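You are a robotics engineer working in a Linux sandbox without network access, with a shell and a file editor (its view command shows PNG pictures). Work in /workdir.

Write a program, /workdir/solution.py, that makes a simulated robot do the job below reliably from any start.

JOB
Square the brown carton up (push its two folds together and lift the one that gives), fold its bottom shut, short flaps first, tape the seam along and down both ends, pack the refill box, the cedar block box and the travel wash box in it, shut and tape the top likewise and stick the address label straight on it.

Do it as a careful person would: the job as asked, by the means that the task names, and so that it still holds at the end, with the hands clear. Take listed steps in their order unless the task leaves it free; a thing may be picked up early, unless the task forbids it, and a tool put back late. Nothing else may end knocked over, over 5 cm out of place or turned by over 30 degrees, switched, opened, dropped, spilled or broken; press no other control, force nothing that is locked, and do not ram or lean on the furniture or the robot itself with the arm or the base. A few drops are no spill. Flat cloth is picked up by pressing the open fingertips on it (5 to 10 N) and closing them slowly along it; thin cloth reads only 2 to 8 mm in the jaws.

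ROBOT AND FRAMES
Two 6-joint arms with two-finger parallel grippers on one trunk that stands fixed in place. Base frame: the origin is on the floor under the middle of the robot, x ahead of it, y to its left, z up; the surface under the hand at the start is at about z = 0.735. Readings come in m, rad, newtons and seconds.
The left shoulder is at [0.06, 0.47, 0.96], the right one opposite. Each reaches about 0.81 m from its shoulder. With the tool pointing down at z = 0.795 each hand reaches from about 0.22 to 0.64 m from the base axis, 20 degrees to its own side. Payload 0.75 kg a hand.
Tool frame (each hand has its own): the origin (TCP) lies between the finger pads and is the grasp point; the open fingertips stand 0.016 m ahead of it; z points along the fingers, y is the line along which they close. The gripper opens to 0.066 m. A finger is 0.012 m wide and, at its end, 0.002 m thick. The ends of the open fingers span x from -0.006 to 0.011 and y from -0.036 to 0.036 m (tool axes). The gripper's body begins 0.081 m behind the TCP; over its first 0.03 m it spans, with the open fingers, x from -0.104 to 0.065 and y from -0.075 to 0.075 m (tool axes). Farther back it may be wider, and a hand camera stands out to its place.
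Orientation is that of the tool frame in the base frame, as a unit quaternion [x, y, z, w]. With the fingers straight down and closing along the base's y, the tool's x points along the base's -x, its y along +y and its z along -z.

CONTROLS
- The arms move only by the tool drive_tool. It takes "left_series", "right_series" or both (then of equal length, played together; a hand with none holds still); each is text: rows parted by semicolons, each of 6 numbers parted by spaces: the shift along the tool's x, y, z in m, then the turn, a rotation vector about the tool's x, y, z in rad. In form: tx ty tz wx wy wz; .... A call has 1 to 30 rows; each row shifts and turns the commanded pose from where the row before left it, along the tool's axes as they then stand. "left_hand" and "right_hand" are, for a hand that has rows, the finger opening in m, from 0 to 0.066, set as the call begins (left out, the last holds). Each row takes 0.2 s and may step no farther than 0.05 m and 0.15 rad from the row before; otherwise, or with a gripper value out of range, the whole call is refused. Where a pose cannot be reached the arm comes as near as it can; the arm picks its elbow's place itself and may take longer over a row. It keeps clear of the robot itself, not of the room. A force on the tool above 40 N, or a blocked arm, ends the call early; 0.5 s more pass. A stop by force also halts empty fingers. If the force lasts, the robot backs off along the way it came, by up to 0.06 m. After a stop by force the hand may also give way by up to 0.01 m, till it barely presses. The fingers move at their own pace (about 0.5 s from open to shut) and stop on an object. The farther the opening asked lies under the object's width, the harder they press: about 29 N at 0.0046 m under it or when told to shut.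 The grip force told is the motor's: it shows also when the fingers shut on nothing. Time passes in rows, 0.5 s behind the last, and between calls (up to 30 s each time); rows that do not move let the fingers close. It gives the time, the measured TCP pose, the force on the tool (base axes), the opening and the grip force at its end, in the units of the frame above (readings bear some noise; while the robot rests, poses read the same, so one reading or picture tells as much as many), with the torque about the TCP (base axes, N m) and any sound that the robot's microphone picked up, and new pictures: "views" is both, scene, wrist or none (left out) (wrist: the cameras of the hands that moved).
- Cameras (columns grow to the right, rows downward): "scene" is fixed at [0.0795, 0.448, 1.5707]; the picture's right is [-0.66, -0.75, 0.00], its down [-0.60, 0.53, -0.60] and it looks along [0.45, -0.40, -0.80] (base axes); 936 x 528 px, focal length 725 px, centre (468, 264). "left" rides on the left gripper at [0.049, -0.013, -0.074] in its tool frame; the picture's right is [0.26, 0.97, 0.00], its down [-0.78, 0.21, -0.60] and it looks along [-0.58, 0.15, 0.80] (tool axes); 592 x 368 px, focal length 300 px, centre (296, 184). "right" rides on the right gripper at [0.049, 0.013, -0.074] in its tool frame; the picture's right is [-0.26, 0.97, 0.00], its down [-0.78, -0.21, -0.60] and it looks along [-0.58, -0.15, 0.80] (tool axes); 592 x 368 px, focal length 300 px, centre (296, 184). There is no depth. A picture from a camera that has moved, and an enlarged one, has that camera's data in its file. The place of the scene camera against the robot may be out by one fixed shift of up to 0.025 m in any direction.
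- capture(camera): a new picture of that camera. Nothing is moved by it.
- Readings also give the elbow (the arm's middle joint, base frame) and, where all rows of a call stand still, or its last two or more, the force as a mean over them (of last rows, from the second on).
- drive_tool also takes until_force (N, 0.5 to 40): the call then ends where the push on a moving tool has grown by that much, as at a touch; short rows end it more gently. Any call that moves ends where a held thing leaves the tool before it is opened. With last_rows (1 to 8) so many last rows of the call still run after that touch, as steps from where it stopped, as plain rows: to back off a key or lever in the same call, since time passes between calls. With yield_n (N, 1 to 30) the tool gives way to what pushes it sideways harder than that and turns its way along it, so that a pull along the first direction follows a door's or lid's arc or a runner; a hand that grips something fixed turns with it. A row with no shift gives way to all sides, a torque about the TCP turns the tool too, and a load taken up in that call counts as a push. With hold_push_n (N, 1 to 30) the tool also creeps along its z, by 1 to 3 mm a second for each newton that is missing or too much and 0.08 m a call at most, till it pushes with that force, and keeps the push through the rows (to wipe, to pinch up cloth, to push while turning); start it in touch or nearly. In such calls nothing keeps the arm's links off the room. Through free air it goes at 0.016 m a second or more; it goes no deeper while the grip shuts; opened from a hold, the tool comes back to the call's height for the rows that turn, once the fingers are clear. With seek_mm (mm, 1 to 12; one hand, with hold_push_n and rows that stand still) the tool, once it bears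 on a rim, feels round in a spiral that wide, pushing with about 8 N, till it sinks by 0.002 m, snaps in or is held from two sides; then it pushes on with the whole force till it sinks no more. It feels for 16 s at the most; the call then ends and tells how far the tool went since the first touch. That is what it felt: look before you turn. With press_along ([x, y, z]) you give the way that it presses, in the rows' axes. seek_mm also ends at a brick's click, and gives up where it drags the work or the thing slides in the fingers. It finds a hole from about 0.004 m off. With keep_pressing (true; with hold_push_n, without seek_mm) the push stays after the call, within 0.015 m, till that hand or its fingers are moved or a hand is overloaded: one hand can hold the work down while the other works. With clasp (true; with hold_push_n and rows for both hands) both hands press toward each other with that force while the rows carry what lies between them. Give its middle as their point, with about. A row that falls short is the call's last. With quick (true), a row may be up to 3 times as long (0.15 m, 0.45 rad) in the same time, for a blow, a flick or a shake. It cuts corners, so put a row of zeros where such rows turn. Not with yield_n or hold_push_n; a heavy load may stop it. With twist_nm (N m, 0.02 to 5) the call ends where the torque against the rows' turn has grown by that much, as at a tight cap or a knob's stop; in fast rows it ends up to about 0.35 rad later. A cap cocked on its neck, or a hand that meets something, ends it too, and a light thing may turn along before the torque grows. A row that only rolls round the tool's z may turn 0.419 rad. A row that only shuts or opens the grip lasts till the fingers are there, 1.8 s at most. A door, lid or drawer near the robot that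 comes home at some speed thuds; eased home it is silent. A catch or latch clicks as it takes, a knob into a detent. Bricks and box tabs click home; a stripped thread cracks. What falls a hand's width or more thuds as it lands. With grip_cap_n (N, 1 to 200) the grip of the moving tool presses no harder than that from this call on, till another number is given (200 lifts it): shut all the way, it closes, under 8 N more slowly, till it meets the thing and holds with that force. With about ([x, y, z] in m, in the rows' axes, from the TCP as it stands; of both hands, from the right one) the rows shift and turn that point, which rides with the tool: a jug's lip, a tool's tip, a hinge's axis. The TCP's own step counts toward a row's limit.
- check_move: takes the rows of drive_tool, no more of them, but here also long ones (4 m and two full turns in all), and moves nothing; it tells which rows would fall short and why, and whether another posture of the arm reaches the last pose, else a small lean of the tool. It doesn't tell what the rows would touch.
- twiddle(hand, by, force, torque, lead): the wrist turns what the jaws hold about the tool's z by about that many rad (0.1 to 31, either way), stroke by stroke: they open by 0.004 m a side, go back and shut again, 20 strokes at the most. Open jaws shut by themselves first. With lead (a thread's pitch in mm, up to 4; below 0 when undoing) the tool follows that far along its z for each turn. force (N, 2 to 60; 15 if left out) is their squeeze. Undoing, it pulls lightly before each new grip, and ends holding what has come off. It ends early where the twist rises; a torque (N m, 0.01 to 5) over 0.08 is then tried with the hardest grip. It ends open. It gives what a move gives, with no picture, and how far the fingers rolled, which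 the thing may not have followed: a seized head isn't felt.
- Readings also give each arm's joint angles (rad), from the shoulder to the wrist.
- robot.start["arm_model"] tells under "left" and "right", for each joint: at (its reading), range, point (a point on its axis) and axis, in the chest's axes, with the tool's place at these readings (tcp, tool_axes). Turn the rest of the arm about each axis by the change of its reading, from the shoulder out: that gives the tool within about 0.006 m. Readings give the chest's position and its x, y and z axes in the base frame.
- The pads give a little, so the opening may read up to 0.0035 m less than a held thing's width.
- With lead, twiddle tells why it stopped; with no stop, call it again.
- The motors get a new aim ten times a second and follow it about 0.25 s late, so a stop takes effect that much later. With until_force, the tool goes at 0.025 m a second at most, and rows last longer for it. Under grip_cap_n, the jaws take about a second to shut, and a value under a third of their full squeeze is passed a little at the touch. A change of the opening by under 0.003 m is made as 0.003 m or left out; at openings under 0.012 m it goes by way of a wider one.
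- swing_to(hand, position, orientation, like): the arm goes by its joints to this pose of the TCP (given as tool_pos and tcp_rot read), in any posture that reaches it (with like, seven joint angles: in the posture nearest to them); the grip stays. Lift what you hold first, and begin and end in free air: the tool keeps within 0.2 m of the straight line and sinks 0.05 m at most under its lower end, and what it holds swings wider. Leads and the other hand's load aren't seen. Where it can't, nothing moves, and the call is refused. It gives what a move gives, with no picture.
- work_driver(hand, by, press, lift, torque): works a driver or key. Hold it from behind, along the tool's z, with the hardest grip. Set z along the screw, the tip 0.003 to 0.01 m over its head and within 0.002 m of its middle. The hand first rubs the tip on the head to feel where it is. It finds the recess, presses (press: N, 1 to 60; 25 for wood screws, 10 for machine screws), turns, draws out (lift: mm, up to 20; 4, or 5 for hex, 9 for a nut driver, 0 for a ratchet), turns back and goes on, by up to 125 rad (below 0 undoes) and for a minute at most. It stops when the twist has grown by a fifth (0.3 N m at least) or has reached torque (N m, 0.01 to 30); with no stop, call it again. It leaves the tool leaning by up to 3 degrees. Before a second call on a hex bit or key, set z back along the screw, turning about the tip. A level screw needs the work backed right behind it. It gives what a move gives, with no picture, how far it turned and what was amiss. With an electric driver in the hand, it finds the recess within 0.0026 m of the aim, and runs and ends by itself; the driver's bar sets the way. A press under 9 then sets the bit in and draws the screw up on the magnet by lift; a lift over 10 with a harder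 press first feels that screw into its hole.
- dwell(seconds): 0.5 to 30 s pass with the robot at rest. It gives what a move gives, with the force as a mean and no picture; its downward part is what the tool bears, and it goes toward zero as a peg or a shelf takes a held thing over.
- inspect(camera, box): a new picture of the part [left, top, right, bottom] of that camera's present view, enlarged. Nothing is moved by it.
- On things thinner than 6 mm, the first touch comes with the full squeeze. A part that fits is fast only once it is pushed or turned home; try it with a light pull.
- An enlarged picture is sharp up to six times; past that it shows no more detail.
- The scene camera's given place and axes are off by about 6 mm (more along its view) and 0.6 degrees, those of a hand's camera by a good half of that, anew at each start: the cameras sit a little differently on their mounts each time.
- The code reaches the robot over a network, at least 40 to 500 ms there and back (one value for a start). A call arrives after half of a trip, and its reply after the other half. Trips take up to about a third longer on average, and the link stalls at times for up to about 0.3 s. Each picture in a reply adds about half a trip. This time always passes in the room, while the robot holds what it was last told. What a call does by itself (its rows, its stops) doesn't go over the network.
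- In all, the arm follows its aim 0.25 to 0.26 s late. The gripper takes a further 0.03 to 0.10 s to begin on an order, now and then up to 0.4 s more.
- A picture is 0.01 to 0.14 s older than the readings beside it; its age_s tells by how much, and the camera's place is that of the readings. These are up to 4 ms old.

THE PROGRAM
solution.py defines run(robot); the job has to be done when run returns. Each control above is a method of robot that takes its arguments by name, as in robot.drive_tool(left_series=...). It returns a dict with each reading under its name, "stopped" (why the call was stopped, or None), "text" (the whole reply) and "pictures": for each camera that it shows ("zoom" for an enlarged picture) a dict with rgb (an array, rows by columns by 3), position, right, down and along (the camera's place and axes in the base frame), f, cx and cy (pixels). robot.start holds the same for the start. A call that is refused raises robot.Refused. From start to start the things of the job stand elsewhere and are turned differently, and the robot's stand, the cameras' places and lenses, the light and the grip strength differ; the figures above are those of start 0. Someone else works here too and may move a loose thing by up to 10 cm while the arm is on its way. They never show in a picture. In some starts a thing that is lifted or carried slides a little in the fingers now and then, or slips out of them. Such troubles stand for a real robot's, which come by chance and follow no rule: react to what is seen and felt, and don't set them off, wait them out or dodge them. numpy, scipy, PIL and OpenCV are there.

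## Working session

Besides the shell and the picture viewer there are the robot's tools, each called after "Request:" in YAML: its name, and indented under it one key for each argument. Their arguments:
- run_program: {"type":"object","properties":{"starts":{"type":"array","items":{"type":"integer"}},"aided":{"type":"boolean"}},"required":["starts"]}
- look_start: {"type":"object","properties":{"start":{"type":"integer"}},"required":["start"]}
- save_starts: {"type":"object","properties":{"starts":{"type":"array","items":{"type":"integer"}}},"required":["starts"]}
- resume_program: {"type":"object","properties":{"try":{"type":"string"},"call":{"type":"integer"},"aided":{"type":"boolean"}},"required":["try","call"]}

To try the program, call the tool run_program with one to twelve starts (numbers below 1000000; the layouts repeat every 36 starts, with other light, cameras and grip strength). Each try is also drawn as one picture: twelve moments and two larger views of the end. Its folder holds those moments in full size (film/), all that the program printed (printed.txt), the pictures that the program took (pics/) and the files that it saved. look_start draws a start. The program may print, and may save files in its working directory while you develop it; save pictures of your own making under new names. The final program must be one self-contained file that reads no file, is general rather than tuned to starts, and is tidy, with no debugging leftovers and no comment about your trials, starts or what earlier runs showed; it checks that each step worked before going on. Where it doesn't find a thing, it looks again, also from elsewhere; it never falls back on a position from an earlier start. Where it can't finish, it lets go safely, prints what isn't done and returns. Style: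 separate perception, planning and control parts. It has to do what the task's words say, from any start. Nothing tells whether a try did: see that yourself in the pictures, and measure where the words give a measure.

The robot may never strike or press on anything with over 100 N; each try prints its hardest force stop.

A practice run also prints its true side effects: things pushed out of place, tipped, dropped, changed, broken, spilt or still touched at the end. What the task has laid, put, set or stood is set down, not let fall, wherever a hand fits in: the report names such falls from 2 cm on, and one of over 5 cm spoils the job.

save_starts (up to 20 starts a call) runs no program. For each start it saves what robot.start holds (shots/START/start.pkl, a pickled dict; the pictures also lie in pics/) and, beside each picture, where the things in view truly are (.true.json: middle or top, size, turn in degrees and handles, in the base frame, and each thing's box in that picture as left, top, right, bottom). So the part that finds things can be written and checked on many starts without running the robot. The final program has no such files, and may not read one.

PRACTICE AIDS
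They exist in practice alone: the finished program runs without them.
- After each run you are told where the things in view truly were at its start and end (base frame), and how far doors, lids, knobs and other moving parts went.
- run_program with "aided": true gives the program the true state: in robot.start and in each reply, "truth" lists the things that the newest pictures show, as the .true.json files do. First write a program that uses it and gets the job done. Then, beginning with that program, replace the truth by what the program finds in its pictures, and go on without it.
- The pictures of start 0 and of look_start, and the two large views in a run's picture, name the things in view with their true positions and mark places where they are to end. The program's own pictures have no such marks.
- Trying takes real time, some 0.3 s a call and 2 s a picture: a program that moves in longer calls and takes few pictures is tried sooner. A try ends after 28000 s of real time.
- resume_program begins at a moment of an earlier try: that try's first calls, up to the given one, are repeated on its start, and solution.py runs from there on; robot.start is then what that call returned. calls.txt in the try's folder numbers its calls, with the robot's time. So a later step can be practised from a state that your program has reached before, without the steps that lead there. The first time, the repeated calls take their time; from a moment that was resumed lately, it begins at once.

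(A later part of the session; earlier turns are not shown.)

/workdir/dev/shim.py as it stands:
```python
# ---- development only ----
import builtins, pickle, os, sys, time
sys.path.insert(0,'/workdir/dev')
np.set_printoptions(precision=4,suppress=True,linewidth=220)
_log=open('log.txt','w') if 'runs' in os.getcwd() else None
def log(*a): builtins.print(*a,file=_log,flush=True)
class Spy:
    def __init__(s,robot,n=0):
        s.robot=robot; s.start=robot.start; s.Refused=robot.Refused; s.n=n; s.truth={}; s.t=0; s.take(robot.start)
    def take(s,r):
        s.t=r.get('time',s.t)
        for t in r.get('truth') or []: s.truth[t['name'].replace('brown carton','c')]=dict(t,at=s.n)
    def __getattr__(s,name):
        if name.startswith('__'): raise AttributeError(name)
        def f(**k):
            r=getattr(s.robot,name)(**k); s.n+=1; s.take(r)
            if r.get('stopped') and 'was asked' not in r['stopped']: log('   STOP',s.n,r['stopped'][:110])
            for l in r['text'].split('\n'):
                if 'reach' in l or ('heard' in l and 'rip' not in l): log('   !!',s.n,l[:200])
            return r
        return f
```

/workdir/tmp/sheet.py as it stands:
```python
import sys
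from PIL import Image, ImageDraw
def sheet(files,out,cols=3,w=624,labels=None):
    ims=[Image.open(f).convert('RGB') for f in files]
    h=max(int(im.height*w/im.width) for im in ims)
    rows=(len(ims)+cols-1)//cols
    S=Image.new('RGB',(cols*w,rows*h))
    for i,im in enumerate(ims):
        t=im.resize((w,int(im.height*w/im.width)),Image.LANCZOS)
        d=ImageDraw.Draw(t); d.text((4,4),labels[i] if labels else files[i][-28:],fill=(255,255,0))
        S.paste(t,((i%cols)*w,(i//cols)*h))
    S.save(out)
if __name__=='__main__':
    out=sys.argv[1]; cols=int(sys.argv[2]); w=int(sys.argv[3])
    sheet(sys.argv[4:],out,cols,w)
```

```bash
cd /workdir; wc -l src/*.py dev/*.py; cat build.py; cat last.sh
```

```text
   159 src/a_base.py
   140 src/b_shapes.py
   403 src/c_vision.py
   120 src/d_plan.py
   234 src/e_control.py
   982 dev/core.py
    44 dev/dry.py
    28 dev/fake.py
   264 dev/lib.py
    21 dev/shim.py
   256 dev/steps.py
    18 dev/vis.py
  2669 total
import glob,sys
def source(upto='z'):
    return ''.join(open(f).read() for f in sorted(glob.glob('/workdir/src/[a-z]_*.py')) if f.split('/')[-1][0]<=upto).rstrip()+'\n'
if __name__=='__main__':
    s=source()
    if len(sys.argv)>1: s+='\n\n'+open('/workdir/dev/shim.py').read()+'\n'+open(sys.argv[1]).read()
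    open('/workdir/solution.py','w').write(s); open('/workdir/dev/core.py','w').write(source())
    compile(s,'solution.py','exec'); print('built',len(s.split('\n')),'lines')
#!/bin/bash
# prints log of the newest run, builds tmp/s1.png from the pictures taken after the resume point
d=$(ls -d runs/* | tail -1); echo $d; cut -c1-${W:-190} $d/log.txt; tail -1 $d/calls.txt
f=$(ls $d/pics/*.png | grep -E "_(${CAM:-scene|zoom|left|right})" | grep -v /000_ | tail -n +${FROM:-2} | tail -${N:-16})
[ -n "$f" ] && python3 tmp/sheet.py tmp/s1.png ${1:-3} ${2:-624} $f
```

```bash
cd /workdir; cat src/a_base.py src/b_shapes.py
```

```text
"""Erects, tapes, packs, shuts and labels a carton with a two-armed robot.

Parts: geometry and kinematics, perception, planning, control, and the job's steps.
Lengths are in m and forces in N. Angles are in rad in the kinematics and the
estimator, and in degrees where a hand pose is described.
"""
import copy
import re
from collections import namedtuple

import cv2
import numpy as np
from scipy.spatial.transform import Rotation

# ----------------------------------------------------------------------------
# Geometry and kinematics
# ----------------------------------------------------------------------------
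X, Y, Z = np.eye(3)
NO_FORCE = np.zeros(3)
TABLE = 0.735
HANDS = ("left", "right")
MIRROR = {"left": -1, "right": 1}
SHOULDER = {"left": np.array([0.06, 0.47, 0.96]), "right": np.array([0.06, -0.47, 0.96])}
UPPER_ARM, UPPER_ARM_BEND, FOREARM, HAND_LENGTH = 0.3059, 0.1958, 0.3, 0.1997
JOINT_LOW = np.array([-3.054, -1.815, 0.035, -3.054, -1.8326, -3.054])
JOINT_HIGH = np.array([3.054, 1.2217, 3.1067, 3.054, 2.199, 3.054])
FINGERTIP = 0.016
WIDE_OPEN = 0.066

Pose = namedtuple("Pose", "p R")


class Failed(Exception):
    """A step did not work."""


def vec(*values):
    return np.array(values, float)


def unit(v):
    return v / np.linalg.norm(v)


def flat(v):
    return v * vec(1, 1, 0)


def heading(yaw):
    return vec(np.cos(yaw), np.sin(yaw), 0)


def bearing(v):
    return np.arctan2(v[1], v[0])


def wrap(angle, period=2 * np.pi):
    return (angle + period / 2) % period - period / 2


def swing(start, toward, degrees):
    """The unit vector `start`, turned toward the perpendicular one."""
    return start * np.cos(np.radians(degrees)) + toward * np.sin(np.radians(degrees))


def spin(axis, angle):
    """Rotation about the axis 0, 1 or 2, for one angle or an array of them."""
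    i, j = (axis + 1) % 3, (axis + 2) % 3
    out = np.zeros(np.shape(angle) + (3, 3))
    out[..., axis, axis] = 1
    out[..., i, i] = out[..., j, j] = np.cos(angle)
    out[..., j, i] = np.sin(angle)
    out[..., i, j] = -out[..., j, i]
    return out


def turn(rotation_vector):
    return cv2.Rodrigues(np.asarray(rotation_vector, float))[0]


def turn_between(first, second):
    """Rotation vector from one orientation to another, in the first one's axes."""
    return Rotation.from_matrix(first.T @ second).as_rotvec()


def frame(z, x):
    """Orientation with the given z axis and its x axis nearest to the given one."""
    z = unit(z)
    x = unit(x - z * (x @ z))
    return np.column_stack([x, np.cross(z, x), z])


def tips_at(point, orientation):
    """Tool pose that has the middle between the fingertips at the point."""
    return Pose(point - FINGERTIP * orientation[:, 2], orientation)


def shifted(pose, shift):
    return Pose(pose.p + shift, pose.R)


def chain(hand, q):
    """Elbow, wrist and tool pose for one set of joint angles or an array of them."""
    q = np.moveaxis(q, -1, 0)
    side = MIRROR[hand]
    waist = spin(2, side * q[0])
    elbow = SHOULDER[hand] + UPPER_ARM * (waist @ spin(1, q[1] + UPPER_ARM_BEND))[..., 2]
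    forearm = waist @ spin(1, q[1] + q[2])
    wrist = elbow + FOREARM * forearm[..., 2]
    tool = forearm @ spin(2, side * q[3]) @ spin(1, q[4]) @ spin(2, side * q[5])
    return elbow, wrist, Pose(wrist + HAND_LENGTH * tool[..., 2], tool)


def tool_pose(hand, q):
    return chain(hand, q)[2]


def reach(hand, pose):
    """Distance from the shoulder to the wrist at this tool pose."""
    return np.linalg.norm(pose.p - HAND_LENGTH * pose.R[:, 2] - SHOULDER[hand])


def postures(hand, pose):
    """Joint angles for a pose with the wrist bent either way, stretched out if it is too far."""
    side = MIRROR[hand]
    to_wrist = pose.p - HAND_LENGTH * pose.R[:, 2] - SHOULDER[hand]
    cosine = (to_wrist @ to_wrist - UPPER_ARM ** 2 - FOREARM ** 2) / (2 * UPPER_ARM * FOREARM)
    bend = np.arccos(np.clip(cosine, -1, 0.9995))
    lean = (np.arctan2(np.hypot(*to_wrist[:2]), to_wrist[2])
            - np.arctan2(FOREARM * np.sin(bend), UPPER_ARM + FOREARM * np.cos(bend)))
    waist = bearing(to_wrist)
    m = (spin(2, waist) @ spin(1, lean + bend)).T @ pose.R
    pitch = np.arccos(np.clip(m[2, 2], -1, 1))
    first, last = np.arctan2(m[1, 2], m[0, 2]), np.arctan2(m[2, 1], -m[2, 0])
    arm = [side * waist, lean - UPPER_ARM_BEND, bend + UPPER_ARM_BEND]
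    return [vec(*arm, side * first, pitch, side * last),
            vec(*arm, side * wrap(first + np.pi), -pitch, side * wrap(last + np.pi))]


def nearest_posture(hand, pose, near):
    return min(postures(hand, pose), key=lambda q: np.abs(q - near).sum())


def joint_margin(q):
    return min((q - JOINT_LOW).min(), (JOINT_HIGH - q).min())


def jacobian(hand, q):
    """Shift of the TCP (upper rows) and turn of the tool (lower rows) for each joint."""
    side = MIRROR[hand]
    elbow, wrist, tool = chain(hand, q)
    forearm = spin(2, side * q[0]) @ spin(1, q[1] + q[2])
    across = forearm[:, 1]
    axes = np.array([side * Z, across, across, side * forearm[:, 2],
                     (forearm @ spin(2, side * q[3]))[:, 1], side * tool.R[:, 2]])
    points = np.array([SHOULDER[hand], SHOULDER[hand], elbow, wrist, wrist, wrist])
    return np.vstack([np.cross(axes, tool.p - points).T, axes.T])


# ----------------------------------------------------------------------------
# Perception: the shapes of the robot and of the things
# ----------------------------------------------------------------------------
CUBE = np.array([[i, j, k] for i in (0, 1) for j in (0, 1) for k in (0, 1)], float)
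HALF_LENGTH, HALF_WIDTH, FLAP, CARD, SLOT = 0.11, 0.075, 0.075, 0.003, 0.003
LONG_HINGE, SHORT_HINGE = 0.0655, 0.0615
BOX_SIZES = {"refill box": vec(0.105, 0.046, 0.040),
             "travel wash box": vec(0.090, 0.044, 0.035),
             "cedar block box": vec(0.080, 0.050, 0.030)}
BOX_COLOURS = {"refill box": "green", "travel wash box": "blue", "cedar block box": "red"}
GUN_HEIGHT, LABEL_HEIGHT = 0.029, 0.075
LABEL_SIZE = vec(0.1146, 0.0772, 0)
GUN_ROLLER = vec(0.1415, -0.051, 0)

# Balls (x, y, z, radius) in the tool frame that cover the gripper's body and its cameras.
HAND_BALLS = np.array([[0, 0, -0.19, 0.045], [0, 0, -0.14, 0.045], [0, 0, -0.1, 0.03],
                       [0, 0.036, -0.098, 0.024], [0, -0.036, -0.098, 0.024],
                       [0, 0.062, -0.098, 0.022], [0, -0.062, -0.098, 0.022],
                       [-0.05, 0, -0.13, 0.028], [-0.085, 0, -0.122, 0.032],
                       [0.049, 0, -0.088, 0.028]])
FINGER_BALLS = np.array([[0.002, 0.002, 0.008, 0.009], [0.002, 0.005, -0.012, 0.014],
                         [0, 0.011, -0.038, 0.02], [0, 0.018, -0.068, 0.024]])


def arm_balls(hand, q, opening, load=()):
    """Centres and radii of balls that cover an arm, for one posture or an array of them."""
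    elbow, wrist, tool = chain(hand, q)
    finger = FINGER_BALLS + vec(0, opening / 2, 0, 0)
    local = np.vstack([HAND_BALLS, finger, finger * vec(1, -1, 1, 1), np.reshape(load, (-1, 4))])
    links = [SHOULDER[hand] + (elbow - SHOULDER[hand]) * t for t in (0, 0.25, 0.5, 0.75, 1)]
    links += [elbow + (wrist - elbow) * t for t in (0.17, 0.33, 0.5, 0.67, 0.83)]
    on_hand = tool.p[..., None, :] + local[:, :3] @ np.swapaxes(tool.R, -1, -2)
    radii = np.r_[0.08, 0.06, 0.06, 0.06, 0.065, 0.055, 0.05, 0.04, 0.04, 0.04, local[:, 3]]
    return np.concatenate([np.stack(links, -2), on_hand], -2), radii


def finger_wedges(opening, margin=0.0):
    """Corners of the two fingers in the tool frame."""
    wedge = np.array([[-0.0013, -0.0005, 0.0154], [0.0084, -0.0005, 0.0154], [0.0084, 0.0015, 0.0154],
                      [-0.023, 0.0051, -0.0485], [0.0219, 0.0271, -0.0485]]) + opening / 2 * Y
    if margin:
        wedge = np.vstack([wedge, [0.035, 0.04 + opening / 2, -0.05], [0.03, opening / 2, -0.05]])
        wedge = (wedge[:, None] + block(np.full(3, 2 * margin))).reshape(-1, 3)
    return [wedge, wedge * vec(1, -1, 1)]


def block(size, centre=NO_FORCE):
    return (CUBE - 0.5) * size + centre


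def drum(centre, radius, height, sides=28):
    rim = [radius * heading(a) for a in np.linspace(0, 2 * np.pi, sides, endpoint=False)]
    return centre + np.vstack([rim - height / 2 * Z, rim + height / 2 * Z])


def tube(shear, upper, lower):
    """The carton's walls and flaps about its middle; the flaps go front, far end, back, near end."""
    across = HALF_WIDTH * heading(shear)
    start = np.array([-HALF_LENGTH * X - across, HALF_LENGTH * X - across,
                      HALF_LENGTH * X + across, -HALF_LENGTH * X + across])
    side = np.roll(start, -1, 0) - start
    along = side / np.linalg.norm(side, axis=1, keepdims=True)
    out = np.column_stack([along[:, 1], -along[:, 0], np.zeros(4)])
    hinge = np.outer([LONG_HINGE, SHORT_HINGE] * 2, Z)
    plates = [(start - hinge, side, 2 * hinge, CARD * out)]
    for way, angles in ((1, upper), (-1, lower)):
        cos, sin = np.cos(angles)[:, None], np.sin(angles)[:, None]
        plates.append((start + way * hinge + SLOT * along, side - 2 * SLOT * along,
                       FLAP * (way * cos * Z - sin * out), CARD * (cos * out + way * sin * Z)))
    plates = np.concatenate(plates, 1)
    return plates[0][:, None] + CUBE @ plates[1:].transpose(1, 0, 2)


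class Thing:
    """Something made of convex parts that lies on the table at (x, y, yaw)."""

    def __init__(self, name, colour, parts):
        self.name, self.colour, self.local = name, colour, parts

    def pose(self, state):
        return Pose(vec(state[0], state[1], TABLE), spin(2, state[2]))

    def shape(self, state):
        return self.local

    def parts(self, state):
        p, rotation = self.pose(state)
        return [p + part @ rotation.T for part in self.shape(state)]


class Carton(Thing):
    """State: x, y, yaw, shear, and how far the four upper flaps are folded in."""

    def __init__(self):
        super().__init__("carton", "card", None)
        self.stance = "lying"

    @property
    def middle(self):
        """Height of the middle of the standing carton."""
        return LONG_HINGE + (FLAP if self.stance == "bottom up" else CARD)

    def shape(self, state):
        shear = state[3]
        parts = tube(shear, state[4:], np.full(4, np.pi / 2 if self.stance == "upright" else 0))
        if self.stance == "lying":
            return (parts + HALF_WIDTH * heading(shear) + CARD * Y) @ np.array([X, Z, -Y])
        return parts + self.middle * Z


class Fingers(Thing):
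    """The open fingers in the tool frame. State: the opening."""

    def __init__(self):
        super().__init__("fingers", "dark", None)

    def parts(self, state):
        return finger_wedges(state[0])


def flat_carton_parts():
    """The faces that show from above, with x toward the right fold, about the lower long wall."""
    return [np.array([[x, y, z] for x, z in ends for y in (-half, half)]) for half, *ends in (
        (0.0625, (-0.1107, 0.005), (0.04, 0.011)), (0.138, (-0.107, 0.005), (0.04, 0.011)),
        (0.0655, (0.04, 0.011), (0.261, 0.011)), (0.1413, (0.04, 0.011), (0.258, 0.011)),
        (0.1406, (-0.107, 0.003), (0.04, 0.003)))]


def gun_parts():
    """Roll, handle and the strip of tape, with x toward the roller, about the gun's middle."""
    size, centre = vec(0.13, 0.021, 0.0327), vec(-0.0875, -0.0166, 0)
    handle = [block(size - 0.007 * (1 - axis), centre) for axis in (X, Y, Z)]
    strip = [[x, y, z] for x, y in ((0.085, 0.031), (0.128, -0.055)) for z in (-0.024, 0.024)]
    return [drum(vec(0.0368, 0.0099, 0), 0.0532, 0.049), np.vstack(handle), np.array(strip)]


def leaflet_parts():
    return [np.array([[x, y, z] for x in (-0.211, 0.211) for y, z in ((-0.095, 0.001), (0.056, 0.262))])]
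```

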